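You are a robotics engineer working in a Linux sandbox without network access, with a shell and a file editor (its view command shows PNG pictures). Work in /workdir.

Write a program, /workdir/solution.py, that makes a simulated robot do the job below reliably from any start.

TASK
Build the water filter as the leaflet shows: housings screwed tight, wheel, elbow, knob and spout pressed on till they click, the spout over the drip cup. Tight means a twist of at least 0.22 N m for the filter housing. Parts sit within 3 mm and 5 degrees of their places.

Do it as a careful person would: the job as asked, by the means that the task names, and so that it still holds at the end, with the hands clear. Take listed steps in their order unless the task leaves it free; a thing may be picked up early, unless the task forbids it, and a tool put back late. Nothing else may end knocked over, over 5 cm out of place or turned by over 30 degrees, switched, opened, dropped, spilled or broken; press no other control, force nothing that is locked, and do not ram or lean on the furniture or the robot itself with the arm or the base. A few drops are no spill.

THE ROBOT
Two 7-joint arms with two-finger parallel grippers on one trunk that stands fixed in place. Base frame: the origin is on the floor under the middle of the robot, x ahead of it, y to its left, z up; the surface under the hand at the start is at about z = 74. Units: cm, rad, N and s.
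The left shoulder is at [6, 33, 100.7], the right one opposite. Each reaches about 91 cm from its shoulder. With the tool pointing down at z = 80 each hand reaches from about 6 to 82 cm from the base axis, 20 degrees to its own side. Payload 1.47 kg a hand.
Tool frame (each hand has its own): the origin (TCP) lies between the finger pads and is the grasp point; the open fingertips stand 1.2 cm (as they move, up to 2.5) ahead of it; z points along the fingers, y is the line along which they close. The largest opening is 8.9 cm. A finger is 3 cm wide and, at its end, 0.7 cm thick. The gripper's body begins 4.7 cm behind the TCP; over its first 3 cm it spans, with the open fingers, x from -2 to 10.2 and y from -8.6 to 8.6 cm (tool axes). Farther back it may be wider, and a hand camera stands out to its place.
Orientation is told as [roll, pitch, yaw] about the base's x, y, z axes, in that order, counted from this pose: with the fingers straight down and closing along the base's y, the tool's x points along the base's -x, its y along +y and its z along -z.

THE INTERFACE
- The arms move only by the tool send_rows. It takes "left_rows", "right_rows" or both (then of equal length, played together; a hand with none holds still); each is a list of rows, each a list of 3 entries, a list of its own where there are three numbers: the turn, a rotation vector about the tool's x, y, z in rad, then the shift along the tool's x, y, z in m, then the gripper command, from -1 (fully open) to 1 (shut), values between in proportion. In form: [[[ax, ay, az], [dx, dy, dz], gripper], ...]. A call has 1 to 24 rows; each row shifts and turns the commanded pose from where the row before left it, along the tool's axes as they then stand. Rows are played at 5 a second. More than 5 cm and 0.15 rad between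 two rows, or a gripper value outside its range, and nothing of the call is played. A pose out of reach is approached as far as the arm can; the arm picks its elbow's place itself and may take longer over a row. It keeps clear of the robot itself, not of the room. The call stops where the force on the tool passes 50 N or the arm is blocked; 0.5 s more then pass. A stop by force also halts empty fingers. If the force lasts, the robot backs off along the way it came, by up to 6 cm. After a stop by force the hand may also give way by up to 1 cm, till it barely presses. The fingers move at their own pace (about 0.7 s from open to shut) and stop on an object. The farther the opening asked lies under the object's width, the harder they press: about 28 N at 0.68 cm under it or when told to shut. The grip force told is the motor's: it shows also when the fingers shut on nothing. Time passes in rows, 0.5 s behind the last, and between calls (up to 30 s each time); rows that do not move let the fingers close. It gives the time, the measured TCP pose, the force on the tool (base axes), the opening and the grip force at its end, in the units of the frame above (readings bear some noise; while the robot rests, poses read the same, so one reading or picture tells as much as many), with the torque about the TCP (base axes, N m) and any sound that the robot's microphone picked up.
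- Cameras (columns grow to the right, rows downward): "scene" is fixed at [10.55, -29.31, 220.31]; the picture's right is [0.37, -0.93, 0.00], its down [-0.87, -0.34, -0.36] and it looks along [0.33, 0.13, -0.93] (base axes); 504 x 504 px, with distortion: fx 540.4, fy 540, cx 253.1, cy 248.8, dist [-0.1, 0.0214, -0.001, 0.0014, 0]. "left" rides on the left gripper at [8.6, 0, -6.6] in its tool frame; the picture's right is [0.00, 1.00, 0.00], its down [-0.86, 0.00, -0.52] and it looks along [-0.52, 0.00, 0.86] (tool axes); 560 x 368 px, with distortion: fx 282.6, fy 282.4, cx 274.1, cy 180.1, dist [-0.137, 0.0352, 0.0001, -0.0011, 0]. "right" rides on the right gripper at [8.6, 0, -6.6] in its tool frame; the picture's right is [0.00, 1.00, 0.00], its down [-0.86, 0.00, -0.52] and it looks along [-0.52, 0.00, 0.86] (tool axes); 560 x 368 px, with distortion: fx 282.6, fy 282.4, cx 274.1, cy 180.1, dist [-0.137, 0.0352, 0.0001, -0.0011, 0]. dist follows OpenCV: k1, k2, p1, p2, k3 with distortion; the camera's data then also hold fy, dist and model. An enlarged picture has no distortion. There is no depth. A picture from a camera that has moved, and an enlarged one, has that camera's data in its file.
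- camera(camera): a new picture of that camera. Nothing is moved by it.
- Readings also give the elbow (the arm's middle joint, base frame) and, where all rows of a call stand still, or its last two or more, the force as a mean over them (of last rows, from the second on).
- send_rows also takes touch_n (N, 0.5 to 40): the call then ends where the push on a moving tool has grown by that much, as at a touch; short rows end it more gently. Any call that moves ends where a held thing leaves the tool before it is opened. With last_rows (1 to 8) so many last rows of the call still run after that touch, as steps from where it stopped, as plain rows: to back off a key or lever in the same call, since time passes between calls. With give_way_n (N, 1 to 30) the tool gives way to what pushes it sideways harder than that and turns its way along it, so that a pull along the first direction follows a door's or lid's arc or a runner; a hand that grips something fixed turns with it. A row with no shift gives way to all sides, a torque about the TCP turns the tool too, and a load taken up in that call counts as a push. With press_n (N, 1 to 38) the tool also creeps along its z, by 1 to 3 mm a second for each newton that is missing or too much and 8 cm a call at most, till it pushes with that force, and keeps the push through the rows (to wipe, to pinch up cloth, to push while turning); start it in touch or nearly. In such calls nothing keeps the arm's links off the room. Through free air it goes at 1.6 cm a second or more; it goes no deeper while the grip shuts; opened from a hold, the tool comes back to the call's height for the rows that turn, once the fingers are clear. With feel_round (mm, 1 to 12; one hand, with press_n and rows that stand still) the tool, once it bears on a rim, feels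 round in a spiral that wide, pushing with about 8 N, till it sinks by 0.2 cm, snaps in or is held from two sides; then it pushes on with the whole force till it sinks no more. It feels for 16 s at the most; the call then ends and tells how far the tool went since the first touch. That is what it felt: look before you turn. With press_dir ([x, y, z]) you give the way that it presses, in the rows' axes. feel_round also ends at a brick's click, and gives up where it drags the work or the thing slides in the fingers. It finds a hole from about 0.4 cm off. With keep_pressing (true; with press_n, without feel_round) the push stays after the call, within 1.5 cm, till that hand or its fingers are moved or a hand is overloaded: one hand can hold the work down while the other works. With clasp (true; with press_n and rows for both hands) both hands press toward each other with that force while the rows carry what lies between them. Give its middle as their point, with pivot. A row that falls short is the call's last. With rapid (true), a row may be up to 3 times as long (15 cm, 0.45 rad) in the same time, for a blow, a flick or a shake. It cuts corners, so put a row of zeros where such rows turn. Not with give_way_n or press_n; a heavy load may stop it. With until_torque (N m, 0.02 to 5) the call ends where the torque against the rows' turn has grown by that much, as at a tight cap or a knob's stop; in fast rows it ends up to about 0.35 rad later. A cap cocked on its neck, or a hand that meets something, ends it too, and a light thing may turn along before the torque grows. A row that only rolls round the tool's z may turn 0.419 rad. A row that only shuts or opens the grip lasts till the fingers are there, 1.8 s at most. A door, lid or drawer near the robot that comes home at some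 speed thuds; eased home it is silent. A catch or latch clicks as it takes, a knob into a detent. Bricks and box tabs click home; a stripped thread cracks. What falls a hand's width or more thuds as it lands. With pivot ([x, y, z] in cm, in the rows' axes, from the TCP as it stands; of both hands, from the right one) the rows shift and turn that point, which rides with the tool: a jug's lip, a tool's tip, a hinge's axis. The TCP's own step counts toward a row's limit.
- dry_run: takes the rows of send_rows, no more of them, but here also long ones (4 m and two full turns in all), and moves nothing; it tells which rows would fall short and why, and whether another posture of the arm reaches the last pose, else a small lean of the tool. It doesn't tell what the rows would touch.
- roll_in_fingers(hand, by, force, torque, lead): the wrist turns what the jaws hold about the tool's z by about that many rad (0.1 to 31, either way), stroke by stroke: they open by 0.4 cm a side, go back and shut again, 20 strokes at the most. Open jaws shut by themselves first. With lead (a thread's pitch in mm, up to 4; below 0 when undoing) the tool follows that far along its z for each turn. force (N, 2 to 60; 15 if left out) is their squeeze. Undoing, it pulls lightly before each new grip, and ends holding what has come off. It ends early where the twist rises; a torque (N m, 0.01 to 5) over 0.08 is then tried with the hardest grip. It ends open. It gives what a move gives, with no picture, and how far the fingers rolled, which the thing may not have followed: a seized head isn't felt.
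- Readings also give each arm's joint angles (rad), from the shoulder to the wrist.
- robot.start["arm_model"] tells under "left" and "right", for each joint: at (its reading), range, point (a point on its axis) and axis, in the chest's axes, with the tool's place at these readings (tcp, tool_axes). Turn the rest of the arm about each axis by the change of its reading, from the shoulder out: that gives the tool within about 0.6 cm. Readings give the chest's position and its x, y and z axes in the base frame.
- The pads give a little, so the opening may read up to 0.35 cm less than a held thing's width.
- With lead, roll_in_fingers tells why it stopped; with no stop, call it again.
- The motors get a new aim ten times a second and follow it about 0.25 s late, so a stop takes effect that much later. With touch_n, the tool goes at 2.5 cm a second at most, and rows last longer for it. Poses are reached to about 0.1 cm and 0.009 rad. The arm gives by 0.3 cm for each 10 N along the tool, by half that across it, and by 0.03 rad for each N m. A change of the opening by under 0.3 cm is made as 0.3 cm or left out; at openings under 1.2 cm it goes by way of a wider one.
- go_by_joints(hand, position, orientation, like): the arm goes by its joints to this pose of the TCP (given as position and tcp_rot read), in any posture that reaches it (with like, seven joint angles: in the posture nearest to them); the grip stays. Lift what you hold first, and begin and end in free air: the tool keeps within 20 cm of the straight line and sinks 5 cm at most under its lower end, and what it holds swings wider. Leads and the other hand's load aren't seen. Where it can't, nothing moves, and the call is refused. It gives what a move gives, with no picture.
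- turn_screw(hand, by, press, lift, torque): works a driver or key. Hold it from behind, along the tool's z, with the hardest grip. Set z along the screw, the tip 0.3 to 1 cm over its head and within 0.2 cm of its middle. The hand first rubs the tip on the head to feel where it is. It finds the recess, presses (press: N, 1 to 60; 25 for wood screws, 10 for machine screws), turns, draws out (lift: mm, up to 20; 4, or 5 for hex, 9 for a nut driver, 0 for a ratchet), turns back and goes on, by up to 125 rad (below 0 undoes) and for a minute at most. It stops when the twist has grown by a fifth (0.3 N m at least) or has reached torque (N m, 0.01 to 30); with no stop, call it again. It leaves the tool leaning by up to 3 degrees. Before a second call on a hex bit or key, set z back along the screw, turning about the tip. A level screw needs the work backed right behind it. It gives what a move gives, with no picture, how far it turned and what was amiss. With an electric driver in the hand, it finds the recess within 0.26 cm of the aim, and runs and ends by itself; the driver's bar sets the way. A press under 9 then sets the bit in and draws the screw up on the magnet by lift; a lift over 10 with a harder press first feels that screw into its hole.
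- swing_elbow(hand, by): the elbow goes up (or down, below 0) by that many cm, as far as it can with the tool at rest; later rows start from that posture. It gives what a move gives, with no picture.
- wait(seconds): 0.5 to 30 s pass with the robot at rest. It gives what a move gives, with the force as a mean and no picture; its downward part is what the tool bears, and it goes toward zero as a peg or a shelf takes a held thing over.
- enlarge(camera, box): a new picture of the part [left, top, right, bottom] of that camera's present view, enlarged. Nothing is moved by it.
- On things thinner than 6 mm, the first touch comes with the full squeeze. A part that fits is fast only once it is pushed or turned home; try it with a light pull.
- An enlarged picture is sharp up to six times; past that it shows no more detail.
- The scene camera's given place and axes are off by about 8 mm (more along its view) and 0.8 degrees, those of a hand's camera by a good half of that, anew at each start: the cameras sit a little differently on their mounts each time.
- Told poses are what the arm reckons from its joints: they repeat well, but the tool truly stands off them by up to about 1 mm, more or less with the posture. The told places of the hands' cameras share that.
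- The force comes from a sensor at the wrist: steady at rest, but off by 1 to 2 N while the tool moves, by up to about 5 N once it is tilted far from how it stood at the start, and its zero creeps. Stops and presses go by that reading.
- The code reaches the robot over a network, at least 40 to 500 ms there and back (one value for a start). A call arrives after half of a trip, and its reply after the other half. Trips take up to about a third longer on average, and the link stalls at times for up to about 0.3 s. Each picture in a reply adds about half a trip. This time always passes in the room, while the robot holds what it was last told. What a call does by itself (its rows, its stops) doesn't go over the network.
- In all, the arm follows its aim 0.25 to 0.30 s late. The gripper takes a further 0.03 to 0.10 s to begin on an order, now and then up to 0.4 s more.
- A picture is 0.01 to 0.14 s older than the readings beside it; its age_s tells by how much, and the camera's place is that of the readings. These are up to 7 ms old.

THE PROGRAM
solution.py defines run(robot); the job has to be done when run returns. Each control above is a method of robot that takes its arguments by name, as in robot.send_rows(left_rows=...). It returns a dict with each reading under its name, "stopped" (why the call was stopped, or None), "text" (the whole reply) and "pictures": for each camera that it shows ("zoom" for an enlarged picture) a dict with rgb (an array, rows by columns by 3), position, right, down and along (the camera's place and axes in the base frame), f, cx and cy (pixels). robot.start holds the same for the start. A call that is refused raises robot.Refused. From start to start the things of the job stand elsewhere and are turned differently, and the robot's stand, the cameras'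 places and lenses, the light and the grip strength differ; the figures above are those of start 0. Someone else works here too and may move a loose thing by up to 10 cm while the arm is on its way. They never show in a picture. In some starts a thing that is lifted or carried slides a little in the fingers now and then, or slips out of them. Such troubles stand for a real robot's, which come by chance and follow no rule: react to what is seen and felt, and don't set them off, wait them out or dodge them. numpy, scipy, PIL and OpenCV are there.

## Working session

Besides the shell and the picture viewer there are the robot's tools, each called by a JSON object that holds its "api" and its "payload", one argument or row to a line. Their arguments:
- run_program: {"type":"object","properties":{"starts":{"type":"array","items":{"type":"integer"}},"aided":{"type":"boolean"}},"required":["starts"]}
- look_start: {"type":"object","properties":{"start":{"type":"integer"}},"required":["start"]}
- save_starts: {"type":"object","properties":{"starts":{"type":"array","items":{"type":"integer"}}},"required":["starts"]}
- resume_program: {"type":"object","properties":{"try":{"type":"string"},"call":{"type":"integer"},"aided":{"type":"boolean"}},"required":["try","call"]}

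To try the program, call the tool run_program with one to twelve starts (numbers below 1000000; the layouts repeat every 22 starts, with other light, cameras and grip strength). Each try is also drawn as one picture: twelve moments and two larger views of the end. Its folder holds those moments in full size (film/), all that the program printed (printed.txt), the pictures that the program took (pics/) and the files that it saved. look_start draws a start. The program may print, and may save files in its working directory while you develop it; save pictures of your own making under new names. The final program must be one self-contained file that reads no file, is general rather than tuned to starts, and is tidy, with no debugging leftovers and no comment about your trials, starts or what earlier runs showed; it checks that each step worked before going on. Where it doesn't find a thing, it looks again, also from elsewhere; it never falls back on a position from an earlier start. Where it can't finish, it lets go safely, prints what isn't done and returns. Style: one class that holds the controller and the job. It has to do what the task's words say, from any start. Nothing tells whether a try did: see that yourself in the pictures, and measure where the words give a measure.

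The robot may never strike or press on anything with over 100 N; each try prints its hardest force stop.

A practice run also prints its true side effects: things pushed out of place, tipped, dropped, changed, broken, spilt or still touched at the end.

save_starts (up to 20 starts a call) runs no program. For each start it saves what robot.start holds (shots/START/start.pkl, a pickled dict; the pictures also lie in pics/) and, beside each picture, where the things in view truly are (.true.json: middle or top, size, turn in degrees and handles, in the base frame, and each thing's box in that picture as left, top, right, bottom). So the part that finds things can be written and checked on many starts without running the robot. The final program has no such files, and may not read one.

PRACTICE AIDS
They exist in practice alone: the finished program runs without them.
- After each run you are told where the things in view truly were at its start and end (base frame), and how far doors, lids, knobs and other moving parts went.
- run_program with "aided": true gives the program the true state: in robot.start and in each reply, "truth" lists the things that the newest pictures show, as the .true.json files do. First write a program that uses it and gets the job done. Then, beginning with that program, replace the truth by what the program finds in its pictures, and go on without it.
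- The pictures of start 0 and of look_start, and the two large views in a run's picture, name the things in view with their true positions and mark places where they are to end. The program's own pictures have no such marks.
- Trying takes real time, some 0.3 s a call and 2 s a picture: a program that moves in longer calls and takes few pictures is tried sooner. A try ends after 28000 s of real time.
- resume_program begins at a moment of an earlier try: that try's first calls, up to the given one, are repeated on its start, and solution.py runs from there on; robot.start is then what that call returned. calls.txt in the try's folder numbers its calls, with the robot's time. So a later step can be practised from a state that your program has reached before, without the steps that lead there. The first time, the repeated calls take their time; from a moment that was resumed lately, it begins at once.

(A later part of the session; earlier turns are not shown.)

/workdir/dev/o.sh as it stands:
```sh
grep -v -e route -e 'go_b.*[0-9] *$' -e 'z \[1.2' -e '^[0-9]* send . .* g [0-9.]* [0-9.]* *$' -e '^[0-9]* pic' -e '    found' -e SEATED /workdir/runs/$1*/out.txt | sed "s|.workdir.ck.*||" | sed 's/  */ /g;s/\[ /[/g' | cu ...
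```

```bash
cd /workdir; cat src/f_finding.py src/g_handling.py
```

```text
    def among_others(self, views, thing=None):
        """The views, told what may hide this thing in them."""
        for view in views:
            view.blockers = [(other.kind.shape, other.frame) for other in self.others(thing)]
        return views

    def views_of(self, point, distance, count=2, hands=HANDS):
        views = []
        for _ in range(count):
            views.append(self.look_at(point, distance, hands, views))
        return views

    def look_round(self, earlier=()):
        """Views that cover the table, unlike the earlier ones."""
        views = []
        for hand, spots in (("right", ((46, -30), (82, -32), (80, -30), (56, -4))),
                            ("left", ((56, 4), (80, 30), (82, 32), (46, 28)))):
            for spot in spots:
                near = [view for view in views[-1:] if spot[0] > 70] + list(earlier[len(views):len(views) + 1])
                views.append(self.look_at(np.array([*spot, TABLE]), 42, [hand], near))
        for _ in range(3):
            unseen = (np.abs(MAP - [64, -6]) < [34, 52]).all(-1)
            for view in views:
                pixels, steepness = from_above(view, 0)
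                unseen &= (sample(view.clear, pixels) == 0) | (steepness < 0.55)
            unseen = cv2.GaussianBlur(np.float32(unseen), (0, 0), 4 / MAP_CELL)
            if unseen.max() > 0.2:
                spot = MAP[np.unravel_index(unseen.argmax(), MAP_SIZE)].clip((40, -44), (88, 40))
                views.append(self.look_at(np.array([*spot, TABLE]), 40, earlier=views))
        return views

    def loose(self, kind=None):
        """The known parts that are not built in; all, or those of a kind."""
        return [thing for thing in self.things if thing.kind is (kind or thing.kind) and thing.kind.grasps]

    def lacking(self, kind):
        return sum(seat.kind is kind and not among(seat, self.filled) for seat in SEATS) - len(self.loose(kind))

    def in_doubt(self):
        return any(self.lacking(seat.kind) for seat in SEATS) or any(thing.score < SURE for thing in self.loose())

    def accept(self, found):
        """Adds the best of these finds, as far as parts are lacking."""
        for thing in sorted(found, key=lambda thing: -thing.score):
            if self.lacking(thing.kind) and not overlaps(thing, self.loose()):
                self.things.append(thing)

    def search(self, views, within=True):
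        """Adds those of the lacking parts that the views show for sure, and returns all likely finds."""
        likely = []
        for group in SEARCH_ORDER:
            wanted = [kind for kind in group if self.lacking(kind)]
            maps_at = colour_maps(views, self.things, self.room) if wanted else None
            for kind in wanted:
                taken = footprints([thing for thing in self.things if thing.kind is not STAND], 0.4)
                allowed = (self.room == 0) & (MAP[..., 0] > 28) & within & (~taken | (kind is SPOUT))
                found = find(self.among_others(views), maps_at, kind, self.lacking(kind), allowed)
                self.note("found", kind.name, *['(%.1f %.1f %.1f) up %.1f s %.2f' % (*t.frame[:3, 3], t.frame[2, 2], t.score) for t in found[:4]])
                self.accept(thing for thing in found if thing.score > SURE)
                likely += found
        return likely

    def confirm(self):
        """Has a closer look at the parts that were not seen for sure."""
        doubtful = [thing for thing in self.loose() if thing.score < SURE]
        looks = [(self.views_of(middle_of(thing), 26), footprints([thing], 4)) for thing in doubtful]
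        self.things = self.others(*doubtful)
        self.accept([thing for views, within in looks for thing in self.search(views, within)])

    def find_base(self, views):
        kind = built(self.filled)
        self.things = self.others(self.base)
        found = find(self.among_others(views), colour_maps(views, [], self.room), kind, 1, self.room == 0)
        if not found:
            raise Failure("the base is not to be seen")
        self.base = found[0]
        self.things.append(self.base)

    def calibrate(self, views, distance):
        """Adds two views of the base for each hand, and fits the base and the cameras' places on the hands to all."""
        middle = carry(self.base.frame, STAGES[1] + 4 * Z)
        for hand in sorted(HANDS, key=lambda hand: hand != self.hand):
            views += self.views_of(middle, distance, 2, [hand])
        for reach in (0.8, 0.3, 0.15):
            self.base.frame = fit_edges(self.among_others(views, self.base), BASE.shape, self.base.frame,
                                        freedoms_of([X, Y], [Z * 0.03]), reach, 0.4, list(self.lenses.values()))[0]
        self.note("lenses", *[lens.error * [1, 1, 1, 20, 20, 20] for lens in self.lenses.values()])

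    def survey(self):
        """Finds the room, the kit and the true places of the cameras on the hands."""
        views = self.look_round()
        self.room = room_of(bare_table(views)[0])
        self.find_base(views)
        self.ground = TABLE + on_floor(np.maximum(self.room, 14))
        self.calibrate(views, 27)
        self.things += next_kit(self.among_others(views), self.room)
        self.accept(self.search(views))
        self.ground = ground_of(views, self.things, self.room)
        self.calibrate(views, 17)
        self.confirm()
        if self.in_doubt():
            views += self.look_round(views)
            self.review(views)
        for spout in self.loose(SPOUT):
            guess = shifted(spout.frame, Z * (TABLE - spout.frame[2, 3]))
            self.things.append(thing_at(STAND, settled(self.among_others(views), STAND, [guess], 0.5)[0]))
        self.ground = ground_of(views, self.things, self.room)

    def refit(self, thing, views, reach=0.4, loosely=False):
        """Fits a thing's place to new views, loosely its height and tilt too; tells if they bear it out."""
        size = thing.kind.shape.half.max()
        turns = [] if is_round(thing.kind, thing.frame) else [Z * reach / size / 3]
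        freedoms = freedoms_of([reach * X, reach * Y], turns)
        if loosely:
            freedoms = freedoms_of([0.1 * X, 0.1 * Y, reach * Z], [0.1 * X, 0.1 * Y, *turns])
        frame = fit_edges(self.among_others(views, thing), thing.kind.shape, thing.frame, freedoms, reach, min(size ** 0.5 / 10, 0.25))[0]
        score = agreement(views, thing.kind, frame)
        self.note("refit", thing.kind.name, (frame - thing.frame)[:3, 3], round(score, 2))
        thing.frame, thing.score = (frame, max(score, thing.score)) if score > LIKELY else (thing.frame, score)
        return score > LIKELY

    def check_placed(self, thing, frame):
        """Looks how a part sits that the hand has just left at this pose on the base."""
        view, on_base = self.picture(self.hand), inverse(self.base.frame) @ frame
        thing.frame, thing.flat = frame, False
        self.refit(self.base, [view], 0.2)
        thing.frame = self.base.frame @ on_base
        if not self.refit(thing, [view], loosely=True):
            raise Failure(f"the {thing.kind.name} did not stay in its place")
        self.note("PLACED", thing.kind.name, (inverse(self.base.frame) @ thing.frame)[:3, 3], "tilt", np.degrees(angle_between(thing.frame[:3, 2], Z)).round(1))

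    def review(self, views):
        """Checks what is known against the views, and searches anew for all parts in doubt."""
        for thing in [self.base, *self.loose()]:
            points = carry(thing.frame, thing.kind.shape.skin[:30])
            showing = [view for view in self.among_others(views, thing) if unblocked(view, points).mean() > 0.6]
            if showing:
                self.refit(thing, best_views(showing, thing.frame, thing.kind), loosely=not thing.flat)
            if self.base.score < LIKELY:
                self.find_base(views)
        doubtful = [thing for thing in self.loose() if thing.score < SURE]
        self.things = self.others(*doubtful)
        self.accept(self.search(views) + doubtful)
        self.confirm()

    def look_again(self, point):
        """Brings what is known up to date: round the point, and all over the table if a part stays in doubt."""
        self.review(self.views_of(point * (1, 1, 0) + Z * TABLE, 34))
        if self.in_doubt():
            self.review(self.look_round())

    def note(self, *words):
        pass

    # ------------------------------------------------------------ handling

    def holding(self):
        """Whether the fingers still stand on the load."""
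        return abs(self.gap(self.hand) - self.load.grasp.width) < 0.45

    def load_frame(self):
        return self.tool(self.hand) @ self.load.in_hand

    def refit_load(self, view):
        """Fits the load's pose in the fingers to a new view."""
        load, (x, y, z) = self.load, view.tool[:3, :3].T
        self.among_others([view], load)
        fits = []
        for play in (1, 6):
            freedoms = freedoms_of([0.3 * x, 0.03 * y, 0.06 * play * Z], [0.015 * play * y, 0.01 * play * x, 0.01 * play * z])
            frame = fit_edges([view], load.kind.shape, load.frame, freedoms, 0.2 + 0.1 * play, 0.12)[0]
            fits.append((agreement([view], load.kind, frame), frame))
            self.note("load", (frame - load.frame)[:3, 3] @ view.tool[:3, :3], turn_vector(frame[:3, :3] @ load.frame[:3, :3].T) @ view.tool[:3, :3], round(fits[-1][0], 2))
        score, frame = fits[int(fits[1][0] > fits[0][0] + 0.04)]
        if not self.holding():
            raise Failure(f"the {load.kind.name} left the fingers")
        load.frame, load.in_hand = frame, inverse(view.tool) @ frame

    def take(self, move):
        """Grips a thing where a last look from above it shows it to be."""
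        thing, hand, grasp = move.thing, move.hand, move.grasp
        self.note("TAKE", thing.kind.name, hand, "cost", round(move.cost, 1), "lean", round(np.degrees(grasp.lean)), "w", grasp.width, thing.frame[:3, 3])
        relief, tool = self.relief(thing), move.frame @ grasp.tool
        on_thing = inverse(thing.frame) @ tool
        plays = np.array([2.4, 2.0, 1.6, 1.3, 1.0])
        openings = np.minimum(grasp.width + plays, WIDEST).round(1)
        costs = [crowding(relief, carry(tool, hand_points(opening)), (BLOCKED, 1, 0, 0)) for opening in openings]
        self.set_opening(hand, openings[np.argmin(costs - 0.5 * plays)])
        self.travel(hand, move.joints, raised(tool, HOVER))
        if not self.refit(thing, [self.picture(hand)]):
            raise Failure(f"the {thing.kind.name} is not where it was")
        self.glide(hand, raised(thing.frame @ on_thing, 3.5), touch_n=12)
        if self.state["stopped"] or self.glide(hand, thing.frame @ on_thing, 0.6, touch_n=6):
            raise Failure(f"the fingers met something on their way to the {thing.kind.name}")
        self.set_opening(hand, 0)
        thing.hand, thing.grasp, thing.in_hand, self.load = hand, grasp, inverse(self.tool(hand)) @ thing.frame, thing
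        thing.in_hand[1, 3] = inverse(on_thing)[1, 3]
        if not self.holding():
            raise Failure(f"the fingers did not close on the {thing.kind.name}")

    def drag(self, thing, move, shift):
        """Slides a thing over the table, pressing lightly on its top."""
        hand, tool, seen_at = move.hand, move.frame @ move.grasp.tool, middle_of(thing)
        self.set_opening(hand, 4)
        self.travel(hand, move.joints)
        if not self.refit(thing, [self.picture(hand)]):
            raise Failure(f"the {thing.kind.name} is not where it was")
        tool = shifted(tool, middle_of(thing) - seen_at)
        self.set_opening(hand, 0)
        self.glide(hand, shifted(tool, 2 * Z), touch_n=8)
        self.glide(hand, shifted(tool, -0.7 * Z), 0.15, touch_n=2)
        self.glide(hand, shifted(self.tool(hand), shift), 0.3, press_n=3, press_dir=(-Z @ tool[:3, :3]).tolist())
        self.glide(hand, shifted(self.tool(hand), HOVER * Z))
        self.set_opening(hand, WIDEST)
        thing.frame, thing.score = shifted(thing.frame, shift), 0
        self.confirm()

    def lift(self, rise):
        if self.glide(self.hand, shifted(self.tool(self.hand), Z * rise), 1.5) or not self.holding():
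            raise Failure(f"the {self.load.kind.name} did not come up")

    def bring_over(self, goals, rise):
        """Carries the load to above the handiest of the goals, which it returns."""
        load = self.load
        grasp = SimpleNamespace(tool=inverse(load.in_hand), width=load.grasp.width)
        costs, ends, joints = reach_for(self.arms[load.hand], self.relief(), shifted(goals, 0.25 * Z), [grasp], (0, 0.7), rise)
        if costs[0] >= BLOCKED:
            raise Failure(f"the {load.kind.name} cannot be brought to its place")
        self.travel(load.hand, joints[0])
        return goals[ends[0]]

    def move_load(self, frame, step=2.5, **options):
        return self.glide(self.hand, frame @ inverse(self.load.in_hand), step, **options)

    def lower(self, goal, beyond, force=5):
        """Lowers the load to the goal and on, till it touches; tells how far above the goal it is then."""
        self.move_load(shifted(goal, -Z * beyond), 0.2, touch_n=force)
        if not self.holding():
            raise Failure(f"the {self.load.kind.name} left the fingers")
        self.note("height", (self.load_frame() - goal)[:3, 3])
        return (self.load_frame() - goal)[2, 3]

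    def let_go(self, play=0.8, rise=HOVER):
        load = self.load
        load.frame, self.load = self.load_frame(), None
        self.set_opening(self.hand, load.grasp.width + play)
        self.glide(self.hand, raised(self.tool(self.hand), rise), 1.5)

    def set_down(self, goals, depth=0.0):
        """Puts the load down at one of the goals, away from the base."""
        load = self.load
        goal = self.bring_over(goals, depth + 3)
        self.refit_load(self.picture(self.hand))
        self.move_load(shifted(goal, Z * (depth + 0.8)), touch_n=8)
        if self.state["stopped"] or self.lower(goal, 0.8) > 0.6:
            raise Failure(f"something is in the way of the {load.kind.name}")
        self.let_go()
        load.frame, load.flat = goal, True
        if not self.refit(load, [self.picture(self.hand)]):
            raise Failure(f"the {load.kind.name} did not stay as it was put down")

    def insert(self, seat):
        """Lowers the load into its seat, aiming by what the hand's camera shows of both."""
        goal = self.bring_over(goals_at(self.base, seat), seat.depth + 2.5)
        on_base = inverse(self.base.frame) @ goal
        for attempt in range(3):
            for _ in range(2):
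                view = self.picture(self.hand)
                self.refit(self.base, [view], 0.3)
                self.refit_load(view)
                goal = self.base.frame @ on_base
                self.note("off", (goal - self.load.frame)[:3, 3])
                self.move_load(shifted(goal, Z * (seat.depth + 0.4)), 1.0, touch_n=8)
            height = self.lower(goal, 0.0 if seat.kind is RING else 0.6)
            if height > 0.3 + 0.4 * seat.clicks and seat.kind is not RING:
                down = -Z @ self.tool(self.hand)[:3, :3]
                self.send(self.hand, [STILL] * 3, press_n=8, feel_round=3, press_dir=down.tolist())
                height = (self.load_frame() - goal)[2, 3]
                self.note("height", height)
            if height < 0.3 + 0.4 * seat.clicks:
                return goal
            self.lift(seat.depth + 1.5 - height)
        raise Failure(f"the {seat.kind.name} does not go into its place")

    def press_ring_down(self, ring, seat):
        """Pushes a ring down round its collar, with a fingertip on either side."""
        rim = shifted(self.base.frame @ seat.frame, 1.8 * Z)
        move = best_move(self.arms, thing_at(RING_RIM, rim), self.relief(ring))
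        if move is None:
            raise Failure("no hand can press the sealing ring down")
        hand, tool = move.hand, move.frame @ move.grasp.tool
        self.set_opening(hand, move.grasp.width)
        self.travel(hand, move.joints)
        for height in (1.0, 0.3):
            self.glide(hand, shifted(tool, height * Z), touch_n=6)
        self.glide(hand, shifted(tool, -1.5 * Z), 0.3, touch_n=6)
        self.note("height of ring", (self.tool(hand) - tool)[2, 3] + 1.3)
        self.glide(hand, shifted(tool, HOVER * Z))
        self.check_placed(ring, self.base.frame @ seat.frame)

    def press_home(self, goal):
        """Pushes the load on till it clicks."""
        down = (-Z @ self.tool(self.hand)[:3, :3]).tolist()
        for force in (15, 25, 36):
            self.send(self.hand, [STILL] * 6, press_n=force, press_dir=down)
            self.note("height", (self.load_frame() - goal)[:3, 3])
            if "click" in self.state["text"]:
                break
        self.load.fast = True

    def screw_tight(self, housing, seat):
        move = best_move(self.arms, housing, self.relief(housing), most_lean=0.01)
        if move is None:
            raise Failure("the housing cannot be gripped from above")
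        self.take(move)
        for _ in range(2):
            if self.call("roll_in_fingers", hand=self.hand, by=31, torque=0.3, lead=1.8)["stopped"]:
                break
        housing.fast = "torque" in (self.state["stopped"] or "")
        self.let_go(1.4)
        self.check_placed(housing, self.base.frame @ seat.frame)
```

```bash
cd /workdir; cat src/h_job.py dev/dbg.py; cat dev/off.py dev/pv.py
```

```text
    # ------------------------------------------------------------ the job

    def move_to_seat(self, thing, seat, relief):
        """The best move of a thing to its seat, or of a lying elbow to its perch; or None."""
        if thing.kind is ELBOW and not is_upright(thing.frame):
            seat = self.perch
        move = best_move(self.arms, thing, relief, shifted(goals_at(self.base, seat), 0.25 * Z), relief, seat.depth + 2.5)
        return move and SimpleNamespace(**vars(move), seat=seat)

    def choose_perch(self):
        """The ways to stand the elbow in the bar's empty socket, so that it can be gripped anew from above."""
        inlet, perch = last_seat(ELBOW), seat(ELBOW, STAGES[1], 14.0, 1.27)
        relief, frames = self.relief_before(inlet, []), perch.frame @ turns_of(24)
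        moves = [self.move_to_seat(thing_at(ELBOW, self.base.frame @ frame), inlet, relief) for frame in frames]
        costs = np.array([move.cost if move else BLOCKED for move in moves])
        perch.frames = frames[costs < costs.min() + 2]
        return perch

    def relief_before(self, seat, things):
        """The relief with these things, and the filter as it will stand when the seat's turn comes."""
        before = SEATS[:[other is seat for other in SEATS].index(True)]
        return relief_of(self.ground, [thing_at(built(before), self.base.frame), *things])

    def shift_aside(self, thing, seat):
        """Moves a thing to a free spot, best one from where a hand can take it to its seat. Tells if it could."""
        relief, later = self.relief(thing), self.relief_before(seat, self.others(thing, self.base))
        if best_move(self.arms, thing, relief) is None:
            return False
        options = []
        for rest in thing.kind.rests:
            for rank, goals in enumerate(free_places(later, thing.kind, rest, 6)):
                if options and min(cost for cost, _, _ in options) < 4 + 0.5 * rank:
                    break
                for some in [goals] if is_round(thing.kind, rest) else [goals[first::6] for first in range(min(len(goals), 6))]:
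                    move = best_move(self.arms, thing, relief, shifted(some, 0.25 * Z), relief, 3)
                    if move:
                        onward = self.move_to_seat(thing_at(thing.kind, shifted(move.goal, -0.25 * Z)), seat, later)
                        options.append((move.cost + 0.5 * rank + (onward.cost if onward else 30), move, some))
        if not options:
            return False
        cost, move, goals = min(options, key=lambda option: option[0])
        self.note("STAGE", thing.kind.name, round(cost, 1), move.goal[:3, 3])
        self.take(move)
        self.lift(HOVER)
        self.set_down(goals if is_round(thing.kind, move.goal) else shifted(move.goal[None], -0.25 * Z))
        return True

    def swing_spout_clear(self, spout, blocked):
        """Sets the spout in its stand so that the blocked thing can be reached. Tells if it could."""
        stands = [thing for thing in self.things if thing.kind is STAND]
        relief, options = self.relief(spout), []
        for stand, hole, turned in product(stands, (0, -15.2), turns_of(24)):
            goal = stand.frame @ pose((0, hole, 0.9)) @ turned
            points = carry(goal, SPOUT.shape.skin[SPOUT.shape.skin[:, 2] > 2.5])
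            if crowding(relief, points, (0, 0, 1, 0)):
                continue
            there = thing_at(SPOUT, goal)
            pick = best_move(self.arms, blocked, relief_of(self.ground, [*self.others(spout, blocked), there]))
            move = pick and best_move(self.arms, spout, relief, shifted(goal[None], 0.25 * Z), relief, 4.5)
            if move:
                to_base = distance_to(BASE.shape, carry(inverse(self.base.frame), points) * (1, 1, 0)).min()
                options.append((pick.cost + move.cost + 0.5 * max(8 - to_base, 0), move, goal))
        if not options:
            return False
        cost, move, goal = min(options, key=lambda option: option[0])
        self.note("PARK", round(cost, 1), goal[:3, 3])
        self.take(move)
        self.lift(HOVER)
        self.set_down(goal[None], 1.5)
        return True

    def clear_way_to(self, blocked):
        """Moves away a part that keeps the hands from the blocked one. Tells if it could."""
        def distance(other):
            return distance_to(other.kind.shape, carry(inverse(other.frame), [middle_of(blocked)]))[0]

        near = sorted((other for other in self.loose() if other is not blocked and distance(other) < 30), key=distance)
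        if best_move(self.arms, blocked, self.relief(blocked)):
            return False
        for count, other in enumerate(near):
            if best_move(self.arms, blocked, self.relief(blocked, *near[:count + 1])):
                if other.kind is SPOUT:
                    return self.swing_spout_clear(other, blocked)
                return self.shift_aside(other, last_seat(other.kind)) or self.clear_way_to(other)
        return False

    def draw_clear(self, thing):
        """Draws a thing out of a tight spot with the fingertips on top of it. Tells if it could."""
        relief, points, options = self.relief(thing), carry(thing.frame, thing.kind.shape.skin), []
        for way, distance in product(turns_of(12)[:, :3, 0], (2.5, 4.5)):
            shift = way * distance
            if any(crowding(relief, points + share * shift + 0.3 * Z, (1, 0, 0, 0)) for share in (0.5, 1)):
                continue
            both_ends = np.maximum(relief, np.roll(relief, -np.round(shift[:2] / FLOOR_CELL).astype(int), (0, 1)))
            move = best_move(self.arms, spot_on(thing), both_ends)
            pick = move and best_move(self.arms, thing_at(thing.kind, shifted(thing.frame, shift)), relief)
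            if pick:
                options.append((move.cost + pick.cost + distance / 2, move, shift))
        if options:
            cost, move, shift = min(options, key=lambda option: option[0])
            self.note("DRAW", thing.kind.name, round(cost, 1), shift)
            self.drag(thing, move, shift)
        return bool(options)

    def bring_in_reach(self, thing, seat):
        if not (self.clear_way_to(thing) or self.shift_aside(thing, seat)
                or self.clear_way_to(spot_on(thing)) or self.draw_clear(thing)):
            raise Failure(f"no hand can get at the {thing.kind.name}")

    def fetch_early(self):
        """Moves the parts out that the growing filter would shut in."""
        for thing in self.loose():
            seat = last_seat(thing.kind)
            fixed = self.others(self.base, *self.loose())
            now = best_move(self.arms, thing, relief_of(self.ground, [self.base, *fixed]))
            later = best_move(self.arms, thing, self.relief_before(seat, fixed))
            if now and (later is None or later.cost > now.cost + 4):
                self.bring_in_reach(thing, seat)
                return False
        return True

    def misfit(self, thing, seat):
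        """How far a part is from its seat, in units of what may pass."""
        local = inverse(self.base.frame @ seat.frame) @ thing.frame
        yaw = np.abs(np.angle(np.exp(1j * heading(local[:, 0]) * thing.kind.symmetry))) / thing.kind.symmetry
        return max(np.linalg.norm(local[:3, 3]) / 0.3, angle_between(local[:3, 2], Z) / 0.08, yaw / 0.08 * (thing.kind.symmetry <= 2))

    def put_in(self, move):
        thing, seat = move.thing, move.seat
        self.take(move)
        self.lift(HOVER)
        goal = self.insert(seat)
        if seat.clicks:
            self.press_home(goal)
        self.let_go(0.5 if thing.kind is RING else 0.8)
        self.check_placed(thing, goal if thing.kind is HOUSING else shifted(goal, -Z * seat.drop))

    def fetch(self, candidates, seat):
        """Puts one of the candidates into the seat, or else makes that easier."""
        move = cheapest(self.move_to_seat(thing, seat, self.relief(thing)) for thing in candidates)
        if move:
            self.put_in(move)
        elif not self.clear_way_to(thing_at(seat.kind, shifted(goals_at(self.base, seat)[0], 0.25 * Z))):
            pick = cheapest(best_move(self.arms, thing, self.relief(thing)) for thing in candidates)
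            self.bring_in_reach(pick.thing if pick else candidates[0], seat)

    def advance(self, seat):
        """Takes one step toward filling a seat; tells if it is filled."""
        if not self.loose(seat.kind):
            raise Failure(f"a {seat.kind.name} is missing")
        thing = min(self.loose(seat.kind), key=lambda thing: self.misfit(thing, seat))
        misfit = self.misfit(thing, seat)
        if misfit < 1 and (thing.fast or not seat.clicks and seat.kind is not HOUSING):
            self.things = self.others(thing)
            self.filled.append(seat)
            self.base.kind = built(self.filled)
            self.note("SEATED", seat.kind.name)
            return True
        if misfit < 4 and seat.kind is HOUSING:
            self.screw_tight(thing, seat)
        elif misfit < 7 and seat.kind is RING:
            self.press_ring_down(thing, seat)
        else:
            self.fetch([thing] if misfit < 10 else self.loose(seat.kind), seat)
        return False

    def free_hand(self):
        """Puts down what the working hand holds and takes it clear."""
        load, hand = self.load, self.hand
        if load is not None and self.holding():
            self.glide(hand, shifted(self.tool(hand), Z * 4), 1.5, touch_n=15)
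            relief = self.relief()
            try:
                self.set_down(np.vstack([goals for rest in load.kind.rests for goals in free_places(relief, load.kind, rest, 4)]))
            except Failure:
                if self.load is not None:
                    self.glide(hand, shifted(self.tool(hand), Z * (TABLE - self.tool(hand)[2, 3])), 0.5, touch_n=5)
                    self.let_go()
            return
        if load is not None:
            self.things, self.load = self.others(load), None
            self.set_opening(hand, max(self.gap(hand), load.grasp.width) + 0.8)
        self.glide(hand, raised(self.tool(hand), HOVER), 1.5, touch_n=15)

    def persist(self, step, *arguments):
        """Repeats a step till it tells that it is done, and sets right what went wrong on the way."""
        troubled, last = None, None
        for _ in range(10):
            try:
                if troubled is not None:
                    self.free_hand()
                    self.look_again(troubled)
                    troubled = None
                if step(*arguments):
                    return
            except Failure as failure:
                print(f"Trying again: {failure}.")
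                self.note("FAILURE", failure)
                troubled, last = self.tool(self.hand)[:3, 3], failure
        raise Failure(last or "the part could not be brought to its place")

    def build(self):
        self.survey()
        self.perch = self.choose_perch()
        self.note("SURVEYED")
        self.persist(self.fetch_early)
        for seat in SEATS:
            self.persist(self.advance, seat)


def run(robot):
    FilterBuilder(robot).build()


MAXFAIL = 3
import pickle, time, sys, json, traceback
np.set_printoptions(precision=2, suppress=True, linewidth=200)
class Dbg(FilterBuilder):
    def __init__(s, robot):
        s.out = open('out.txt', 'w', buffering=1); s.pics = []; s.n = 0; s.truth = []; s.t0 = time.time()
        s.resumed = robot.start['t'] > 1
        if s.resumed:
            old = pickle.load(open('/workdir/shots/0/start.pkl', 'rb'))
            class R:
                start = old
            super().__init__(R); s.robot, s.state = robot, robot.start
        else: super().__init__(robot)
        if s.resumed: s.restore()
        s.keep(robot.start)
    def checkpoint(s, tag):
        import os, copy
        os.makedirs('/workdir/ck', exist_ok=True)
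        d = {k: v for k, v in vars(s).items() if k not in ('robot', 'state', 'out', 'pics', 't0', 'resumed', 'fails')}
        class P(pickle.Pickler):
            def persistent_id(p, o):
                for k, v in globals().items():
                    if k.isupper() and v is o and isinstance(o, SimpleNamespace): return k
                if o is s.base.kind: return 'None'
                for i, v in enumerate(SEATS):
                    if v is o: return 'SEATS[%d]' % i
        import gzip
        with gzip.open('/workdir/ck/%s.gz' % s.key(), 'wb', 1) as f: P(f).dump(d)
        s.note('CHECKPOINT', tag, 'call', s.n, 't', s.state['t'], '/workdir/ck/%s.gz' % s.key())
    def key(s): return '_'.join('%.0f' % v for v in (*s.state['left_position'], *s.state['right_position'])) + '_%.0f' % s.state['t']
    def restore(s):
        import gzip, glob
        class U(pickle.Unpickler):
            def persistent_load(p, k): return eval(k)
        here = np.array(s.key().split('_'), float)
        f = min(glob.glob('/workdir/ck/*.gz'), key=lambda f: np.abs(np.array(f[12:-3].split('_'), float) - here).sum())
        vars(s).update(U(gzip.open(f)).load()); s.base.kind = built(s.filled); s.note('restored', f, s.key())
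    def true_local(s, name, near):
        if not s.truth: return
        b = [t for t in s.truth if 'base' in t['name']][-1]
        B = yawed((*b['centre'][:2], TABLE), np.radians(b['yaw'])) @ pose((0, 3.55, 0))
        for t in s.last_truth:
            if name in t['name'] and np.linalg.norm((carry(inverse(B), t['centre']) - near)[:2]) < 6: s.note('TRUE', carry(inverse(B), t['centre']), 'z', np.array(t['foot_top_z']) - 74, 'tilt', t['tilt'], 'yaw', (t['yaw'] - b['yaw']) % 360)
    def keep(s, r):
        if r.get('truth'): s.last_truth = r['truth']
        for t in r.get('truth') or []:
            s.truth = [o for o in s.truth if not (o['name'] == t['name'] and np.linalg.norm(np.subtract(o['centre'], t['centre'])) < 1)] + [t]
    def note(s, *w):
        print('   ', *w, file=s.out)
        if w[0] == 'PLACED': s.true_local(w[1], w[2])
        if w[0] in ('SEATED', 'SURVEYED'): s.send('right', [STILL]); s.checkpoint(w[-1])
        if w[0] == 'FAILURE':
            s.fails = getattr(s, 'fails', 0) + 1
            if s.fails > MAXFAIL: raise SystemError('enough')
    def call(s, control, **k):
        try: r = super().call(control, **k)
        except s.robot.Refused as e:
            print('REFUSED', control, e, file=s.out); raise
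        s.n += 1; s.keep(r)
        h = k.get('hand') or k.get('camera') or ('left' if 'left_rows' in k else 'right')
        if control == 'roll_in_fingers': print({a: b for a, b in r.items() if not a.startswith(('left', 'right', 'chest', 'truth', 'text'))}, file=s.out)
        if control in ('camera', 'enlarge'):
            p = r['pictures'][h if control == 'camera' else 'zoom']
            q = dict(p); q['rgb'] = cv2.imencode('.png', p['rgb'])[1]
            s.pics.append(dict(n=s.n, cam=h, pic=q, tool=s.tool(h) if h != 'scene' else None, gap=s.gap(h) if h != 'scene' else None, truth=r.get('truth'),
                               lens=dict(vars(s.lenses[h])) if h != 'scene' else None, things=[(t.kind.name, t.frame.copy()) for t in s.things] + [(q.kind.name, s.base.frame @ q.frame) for q in s.filled]))
            print(s.n, 'pic', len(s.pics) - 1, h, file=s.out)
        else:
            o = {a: b for a, b in k.items() if not a.endswith('rows') and a not in ('hand', 'position', 'orientation', 'like', 'press_dir')}
            extra = [l for l in r['text'].split('\n') if l and not l.startswith(('t:', 'left_', 'right_', 'chest', 'truth', 'stops so far')) and 'joints allow' not in l]
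            print(s.n, control[:4], h[0], o or '', 'p', np.array(r[h + '_position']), 'F', np.array(r[h + '_wrist_force']).round(1), 'M', np.array(r[h + '_moment']), 'g', r[h + '_finger_gap'], r[h + '_grip_force'], ' '.join(extra).replace('the force on the tool changed by as much as was asked','TOUCH').split('; the commanded pose')[0][:500], *[l for l in extra if l.startswith('heard')], file=s.out)
        return r
    def save(s):
        s.note('real %.0f s, cpu %.0f s, sim %.0f s' % (time.time() - s.t0, time.process_time(), s.state['t']))
        pickle.dump(dict(pics=s.pics, truth=s.truth), open('log.pkl', 'wb'))
def run(robot):
    s = Dbg(robot)
    try: main(s)
    except Exception: traceback.print_exc(file=s.out); print(traceback.format_exc()[-600:])
    finally: s.save()
def main(s):
    if not s.resumed: return s.build()
    if not s.filled: s.persist(s.fetch_early)
    for seat in SEATS:
        if not among(seat, s.filled): s.persist(s.advance, seat)
import sys,os,glob,gzip,pickle
sys.path.insert(0,'/workdir/dev')
from lib import *
for f in ('e_robot','f_finding','g_handling','h_job'): pass
exec(compile(''.join(open(f).read() for f in sorted(glob.glob('/workdir/src/[e-h]_*.py'))),'cls','exec'))
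def restore(run,tag=-1):
    d=glob.glob('/workdir/runs/'+run+'*')[-1];ls=[l for l in open(d+'/out.txt') if 'CHECKPOINT' in l]
    l=ls[tag] if isinstance(tag,int) else [l for l in ls if tag in l][-1]
    t=float(l.split(' t ')[1].split()[0]);fs=[f for f in glob.glob('/workdir/ck/*.gz') if abs(float(f[:-3].split('_')[-1])-t)<.51]
    f=l.split()[-1] if l.split()[-1].endswith('.gz') else max(fs,key=os.path.getmtime)
    class U(pickle.Unpickler):
        def persistent_load(p,k): return eval(k)
    class R: start=pickle.load(open('/workdir/shots/0/start.pkl','rb'))
    s=FilterBuilder(R);vars(s).update(U(gzip.open(f)).load());s.base.kind=built(s.filled);s.note=print
    return s
def show(s,out='/workdir/v/a.png'):
    r=s.relief()[200:540,100:640,0][::-1,::-1]-74
    cv2.imwrite(out,cv2.resize(cv2.applyColorMap(np.uint8(np.sqrt(r.clip(0,25))*51),cv2.COLORMAP_TURBO),None,fx=1.6,fy=1.6,interpolation=0))
from lib import *
d=sorted(glob.glob('/workdir/runs/'+sys.argv[1]+'*'))[-1];L=pickle.load(open(d+'/log.pkl','rb'))['pics']
idx=eval(sys.argv[2]);cols=int(sys.argv[3]) if len(sys.argv)>3 else 3;mode=sys.argv[4] if len(sys.argv)>4 else ''
ims=[]
for i in idx:
    e=L[i]
    if e['tool'] is None or 'dist' not in e['pic'] or 'r' in mode: im=cv2.imdecode(e['pic']['rgb'],1)
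    else:
        v=getview(e);items=[(STAND.shape if 'stand' in n else NEXT_KIT.shape if 'next' in n else kind_named(n).shape,f) for n,f in e['things']];v.blockers=items;im=draw(v,items,.25)
    if 'c' in mode: im=cv2.resize(im[90:350,135:415],None,fx=2,fy=2,interpolation=cv2.INTER_CUBIC)
    ims.append(im)
mont(ims,cols,'/workdir/v/a.png',labels=[i%len(L) for i in idx])
```

```bash
cd /workdir; ls runs/029_start25 runs/029_start25/film; sh dev/o.sh 029_start25 | awk '/TAKE top bar/{f=1} f' | head -120
```

```text
runs/029_start25:
calls.txt
film
film.png
log.pkl
out.txt
pics
printed.txt
solution.py

runs/029_start25/film:
00_0s.png
01_37s.png
02_93s.png
03_134s.png
04_189s.png
05_296s.png
06_407s.png
07_785s.png
08_935s.png
09_1094s.png
10_1369s.png
11_1622s.png
 TAKE top bar right cost 1.0 lean 15 w 2.56 [74.71 -8.59 74. ]
 refit top bar [-0.08 -0.03 0. ] 0.8
 load [-0.07 0.02 0.02] [0. -0.01 -0. ] 0.86
 load [-0.07 0.01 -0.01] [0. -0. -0.] 0.86
58 send r {'touch_n': 5} p [44.61 4.36 78.07] F [0. -0.1 0.3] M [0.06 -0.05 0.04] g 2.52 28.5 stopped in row 7 (right hand): TOUCH
 height [0.01 0.09 -0.03]
 refit top bar [-0. 0.09 0. ] 0.83
 TAKE sealing ring left cost 0.1 lean 0 w 0.98 [54.42 28.09 75.2 ]
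 refit sealing ring [0.02 -0.02 0. ] 0.88
 refit base [0.01 -0.04 0. ] 0.7
 load [-0.1 -0.02 -0.02] [-0. 0.01 0. ] 0.56
 load [-0.04 -0.02 -0.26] [0.04 -0.05 0. ] 0.67
 off [-0.07 -0.03 -3.19]
 refit base [0. -0.04 0. ] 0.73
 load [-0.06 -0.01 0.01] [0. 0. 0.] 0.77
 load [-0.06 -0.01 0.05] [0.01 0. 0. ] 0.79
 off [0.01 -0.03 -0.6 ]
 height [0. -0.05 0.18]
 refit base [0. 0.05 0. ] 0.79
 refit sealing ring [0.05 0.04 -0.03] 0.56
 PLACED sealing ring [-10.87 0.65 2.77] tilt 3.1
 TRUE [-10.9 0.55 3. ] z [2.8 3.3] tilt 0 yaw 137.0
 CHECKPOINT sealing ring call 79 t 145.8 
 TAKE sealing ring left cost 0.1 lean 0 w 0.98 [54.42 35.63 75.2 ]
 refit sealing ring [-0.04 -0.01 0. ] 0.89
 refit base [-0.01 0. 0. ] 0.77
 load [-0.04 0.01 -0.04] [0. -0.01 -0. ] 0.56
 load [-0.05 0. -0.03] [0. -0.02 -0. ] 0.55
 off [-0.07 0.03 -3. ]
 refit base [-0. -0.01 0. ] 0.79
 load [-0.01 -0.02 -0.03] [0. 0. 0.] 0.67
 load [0.01 -0.01 -0.05] [0. 0.01 -0. ] 0.65
 off [0.01 -0.02 -0.62]
 height [0.02 0. -0.02]
 refit base [0.01 0.01 0. ] 0.83
 refit sealing ring [0. 0.01 -0.11] 0.83
 PLACED sealing ring [-2.54 0.6 2.69] tilt 4.6
 TRUE [-2.6 0.55 3. ] z [2.8 3.3] tilt 0 yaw 152.0
 CHECKPOINT sealing ring call 96 t 168.9 
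 TAKE sealing ring left cost 0.1 lean 0 w 0.98 [54.46 20.6 75.2 ]
 refit sealing ring [-0.05 -0.03 0. ] 0.86
 refit base [0.01 0.02 0. ] 0.77
 load [0.02 -0.02 -0.06] [0. -0.01 0. ] 0.56
 load [0.04 -0.01 -0.09] [0. -0.01 -0. ] 0.54
 off [0. -0.01 -2.95]
 refit base [-0.01 0.02 0. ] 0.8
 load [-0.08 -0. 0.01] [-0. 0.01 -0. ] 0.73
 load [-0.07 0. -0. ] [-0. 0.01 -0. ] 0.74
 off [-0.1 0.07 -0.64]
 height [-0.07 -0.02 0.03]
 refit base [0.02 -0.03 0. ] 0.84
 refit sealing ring [0.05 -0.05 0.11] 0.77
 PLACED sealing ring [5.82 0.65 2.91] tilt 0.1
 TRUE [5.8 0.55 3.8 ] z [2.6 4.9] tilt 15 yaw 183.0
 CHECKPOINT sealing ring call 114 t 194.7 
 TAKE sediment cartridge left cost 1.5 lean 15 w 3.56 [83.63 21.92 74. ]
 refit sediment cartridge [-0.03 -0.04 0. ] 0.93
 refit base [-0.02 -0.02 0. ] 0.96
 load [-0.02 -0.04 -0.03] [0. 0.01 0. ] 0.69
 load [0.02 -0.03 -0.01] [0. 0.02 0. ] 0.71
 off [-0.11 0.01 -4.5 ]
 refit base [0.01 -0. 0. ] 0.94
 load [-0.05 -0.04 -0.02] [0. -0. 0.] 0.67
 load [-0.02 -0.01 0. ] [0. 0.01 -0. ] 0.69
 off [0.05 -0.06 -2.2 ]
129 send l {'touch_n': 5} p [65.9 8.52 83.93] F [-0.3 -0.1 0.6] M [0. -0.08 0.04] g 3.52 28.2 stopped in row 15 (left hand): TOUCH
 height [0.03 0.05 0.01]
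 refit base [-0.01 0.01 0. ] 0.91
 refit sediment cartridge [0.04 -0.04 -0.07] 0.77
 PLACED sediment cartridge [-10.79 0.64 2.73] tilt 1.2
 TRUE [-10.9 0.55 6.3 ] z [2.8 9.8] tilt 0 yaw 257.0
 CHECKPOINT sediment cartridge call 133 t 227.8 
 TAKE carbon cartridge left cost 0.1 lean 0 w 3.56 [37.73 8.2 74. ]
 refit carbon cartridge [0.02 -0.01 0. ] 0.89
 refit base [-0.01 0.03 0. ] 0.82
 load [0.15 -0.02 0.03] [-0. -0.01 -0. ] 0.85
 load [0.07 -0.01 0.13] [0. 0.01 -0. ] 0.86
 off [-0.05 -0.07 -4.48]
 refit base [0. -0.05 0. ] 0.84
 load [-0.04 0.04 -0.02] [-0. 0.01 -0. ] 0.88
 load [-0. 0. -0.05] [0. 0.01 0. ] 0.86
 off [0.01 -0.09 -2.3 ]
147 send l {'touch_n': 5} p [65.58 -1.04 83.67] F [0. 0.2 0.7] M [0. -0.02 0. ] g 3.56 27.7 stopped in row 14 (left hand): TOUCH
 height [-0. -0.01 0.03]
 refit base [0. 0.02 0. ] 0.79
 refit carbon cartridge [0.1 0.03 -0.03] 0.81
 PLACED carbon cartridge [-2.56 0.7 2.77] tilt 0.9
 TRUE [-2.5 0.55 6.3 ] z [2.8 9.8] tilt 0 yaw 67.0
 CHECKPOINT carbon cartridge call 151 t 258.5 
 TAKE mineral cartridge left cost 0.8 lean 15 w 3.56 [61.64 28.05 74. ]
 refit mineral cartridge [-0. -0.05 0. ] 0.71
 refit base [0.04 -0.01 0. ] 0.86
 load [0.04 -0.07 0. ] [0. 0.01 0. ] 0.72
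 load [0.04 -0.02 0.04] [0. 0.02 -0. ] 0.72
 off [0.04 0.1 -4.6 ]
 refit base [-0. 0.02 0. ] 0.85
 load [0.04 -0.01 -0.01] [-0. -0. -0.] 0.69
 load [0.06 -0. 0.02] [-0. 0.01 -0. ] 0.72
 off [-0.08 0.06 -2.25]
165 send l {'touch_n': 5} p [65.56 -8.78 84.02] F [-0.6 -0.5 0.6] M [-0.02 -0.06 0.03] g 3.56 28.2 stopped in row 14 (left hand): TOUCH
 height [0.03 -0.01 0.03]
 refit base [-0.01 -0. 0. ] 0.87
 refit mineral cartridge [0.12 -0.11 -0.09] 0.77
 PLACED mineral cartridge [5.88 0.72 2.71] tilt 1.8
 TRUE [5.7 0.55 6.3 ] z [2.8 9.8] tilt 0 yaw 190.0
 CHECKPOINT mineral cartridge call 169 t 290.4 
 TAKE cartridge cap left cost 0.1 lean 0 w 1.38 [47.4 -4.28 74. ]
 refit cartridge cap [0.01 -0.09 0. ] 0.83
 refit base [-0.02 0. 0. ] 0.84
 load [-0.04 0.03 0. ] [-0. 0. -0.] 0.66
 load [-0. 0.02 -0.07] [-0.01 0.01 -0. ] 0.67
 off [-0.07 0.05 -3.57]
 refit base [0.01 0.02 0. ] 0.88
 load [0.02 0.01 -0. ] [-0. 0. 0.] 0.7
 load [0.05 0.01 -0.06] [-0.01 0.01 0. ] 0.71
 off [-0. -0. -1.15]
183 send l {'touch_n': 5} p [65.58 7.36 86.73] F [-0.2 0.4 0.7] M [-0.05 -0.05 -0.01] g 1.36 27.8 stopped in row 10 (left hand): TOUCH
 height [0.06 -0.03 -0. ]
 refit base [0.01 -0.02 0. ] 0.84
 refit cartridge cap [0.06 -0.07 -0.27] 0.78
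```

```bash
cd /workdir; sh dev/o.sh 029_start30 | awk '/SURVEYED/{f=1} f' | head -100
```

```text
 SURVEYED
 CHECKPOINT SURVEYED call 43 t 72.8 
 TAKE sealing ring left cost 0.1 lean 0 w 0.98 [51.02 37.73 75.2 ]
 refit sealing ring [0.02 0.04 0. ] 0.91
 refit base [-0.05 0. 0. ] 0.72
 load [-0.01 -0.03 -0.07] [0. -0.01 0. ] 0.63
 load [0.03 -0.01 -0.13] [-0. -0. -0.] 0.57
 off [-0.02 0.04 -3.06]
 refit base [0.01 -0.03 0. ] 0.76
 load [0.02 -0.02 -0.04] [-0. 0. -0.] 0.71
 load [0.05 -0. -0.08] [-0.01 0. -0. ] 0.7
 off [-0.07 -0.02 -0.7 ]
 height [-0.02 0. -0.02]
 refit base [-0.01 0.02 0. ] 0.81
 refit sealing ring [0.01 0.01 0.01] 0.72
 PLACED sealing ring [-10.82 0.61 2.81] tilt 2.9
 TRUE [-10.78 0.66 3. ] z [2.8 3.3] tilt 0 yaw 101.0
 CHECKPOINT sealing ring call 60 t 97.4 
 TAKE sealing ring left cost 0.1 lean 0 w 0.98 [54.18 23.12 75.2 ]
 refit sealing ring [0.13 0.01 0. ] 0.91
 refit base [0.01 -0.01 0. ] 0.79
 load [-0.06 -0. 0.01] [-0. 0.01 -0. ] 0.64
 load [0. -0.01 -0.22] [0.03 -0.03 0. ] 0.84
 off [-0.02 0.01 -3.22]
 refit base [-0.02 0.02 0. ] 0.8
 load [-0.05 -0.03 -0.04] [0. 0. 0.] 0.76
 load [-0.01 -0.01 -0.09] [0.01 0.01 0. ] 0.75
 off [0.02 -0.05 -0.52]
 height [-0.04 -0.01 0.06]
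 refit base [0.03 -0.02 0. ] 0.85
 refit sealing ring [0.05 0.06 0.12] 0.88
 PLACED sealing ring [-2.48 0.66 2.92] tilt 0.7
 TRUE [-2.47 0.61 3.8 ] z [2.7 4.9] tilt 14 yaw 107.0
 CHECKPOINT sealing ring call 77 t 117.5 
 TAKE sealing ring left cost 0.1 lean 0 w 0.98 [52.61 30.47 75.2 ]
 refit sealing ring [0.05 -0.03 0. ] 0.92
 refit base [0.01 -0.03 0. ] 0.79
 load [-0.03 -0.07 -0.13] [0.01 -0.01 0. ] 0.61
 load [0.08 -0.02 -0.25] [-0. 0.01 -0. ] 0.58
 off [-0.08 0. -3.13]
 refit base [0. 0.03 0. ] 0.79
 load [-0.07 0.01 -0.01] [-0. -0. -0.] 0.67
 load [-0.06 0. -0.02] [-0.01 -0. -0. ] 0.69
 off [-0.06 -0.02 -0.57]
 height [0.01 0.12 0.04]
 refit base [-0.04 -0.02 0. ] 0.85
 refit sealing ring [0.02 -0.02 -0.11] 0.6
 PLACED sealing ring [5.79 0.58 2.69] tilt 6.8
 TRUE [5.83 0.55 3. ] z [2.8 3.3] tilt 0 yaw 102.0
 height of ring -0.01666560779319748
 refit base [0.01 0.02 0. ] 0.87
 refit sealing ring [0.01 -0.03 -0.14] 0.76
 PLACED sealing ring [5.78 0.57 2.66] tilt 5.4
 TRUE [5.83 0.55 3. ] z [2.8 3.3] tilt 0 yaw 102.0
 height of ring -0.01666560779319748
 refit base [-0.02 -0.01 0. ] 0.87
 refit sealing ring [0. -0.03 -0.07] 0.63
 PLACED sealing ring [5.77 0.57 2.73] tilt 6.0
 TRUE [5.83 0.55 3. ] z [2.8 3.3] tilt 0 yaw 102.0
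 height of ring 0.003334392206798542
 refit base [0.02 -0.01 0. ] 0.87
 refit sealing ring [0.01 -0.04 -0.08] 0.61
 PLACED sealing ring [5.78 0.56 2.72] tilt 5.3
 TRUE [5.83 0.55 3. ] z [2.8 3.3] tilt 0 yaw 102.0
 height of ring -0.026665607793202595
 refit base [0.01 0.01 0. ] 0.87
 refit sealing ring [0.01 -0.03 -0.08] 0.58
 PLACED sealing ring [5.78 0.57 2.72] tilt 5.9
 TRUE [5.83 0.55 3. ] z [2.8 3.3] tilt 0 yaw 102.0
 height of ring -0.006665607793192363
 refit base [-0.01 -0.01 0. ] 0.86
 refit sealing ring [0.03 -0.05 -0.08] 0.6
 PLACED sealing ring [5.8 0.55 2.72] tilt 5.2
 TRUE [5.83 0.55 3. ] z [2.8 3.3] tilt 0 yaw 102.0
 height of ring -0.026665607793202595
 refit base [-0.01 -0. 0. ] 0.87
 refit sealing ring [0.02 -0.04 -0.07] 0.61
 PLACED sealing ring [5.79 0.56 2.73] tilt 5.4
 TRUE [5.83 0.55 3. ] z [2.8 3.3] tilt 0 yaw 102.0
 height of ring -0.006665607793192363
 refit base [0.01 0. 0. ] 0.87
 refit sealing ring [0.03 -0.04 -0.06] 0.72
 PLACED sealing ring [5.8 0.56 2.74] tilt 5.4
 TRUE [5.83 0.55 3. ] z [2.8 3.3] tilt 0 yaw 102.0
 height of ring -0.006665607793192363
 refit base [-0.03 -0.03 0. ] 0.87
 refit sealing ring [0.03 -0.04 -0.06] 0.66
 PLACED sealing ring [5.8 0.56 2.74] tilt 4.8
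 TRUE [5.83 0.55 3. ] z [2.8 3.3] tilt 0 yaw 102.0
 height of ring 0.003334392206798542
 refit base [0.07 -0. 0. ] 0.87
 refit sealing ring [0.01 -0.03 -0.03] 0.58
 PLACED sealing ring [5.79 0.57 2.77] tilt 6.3
 TRUE [5.83 0.55 3. ] z [2.8 3.3] tilt 0 yaw 102.0
Traceback (most recent call last):
 File "solution.py", line 1855, in run
 try: main(s)
 ~~~~^^^
 File "solution.py", line 1859, in main
 if not s.resumed: return s.build()
```

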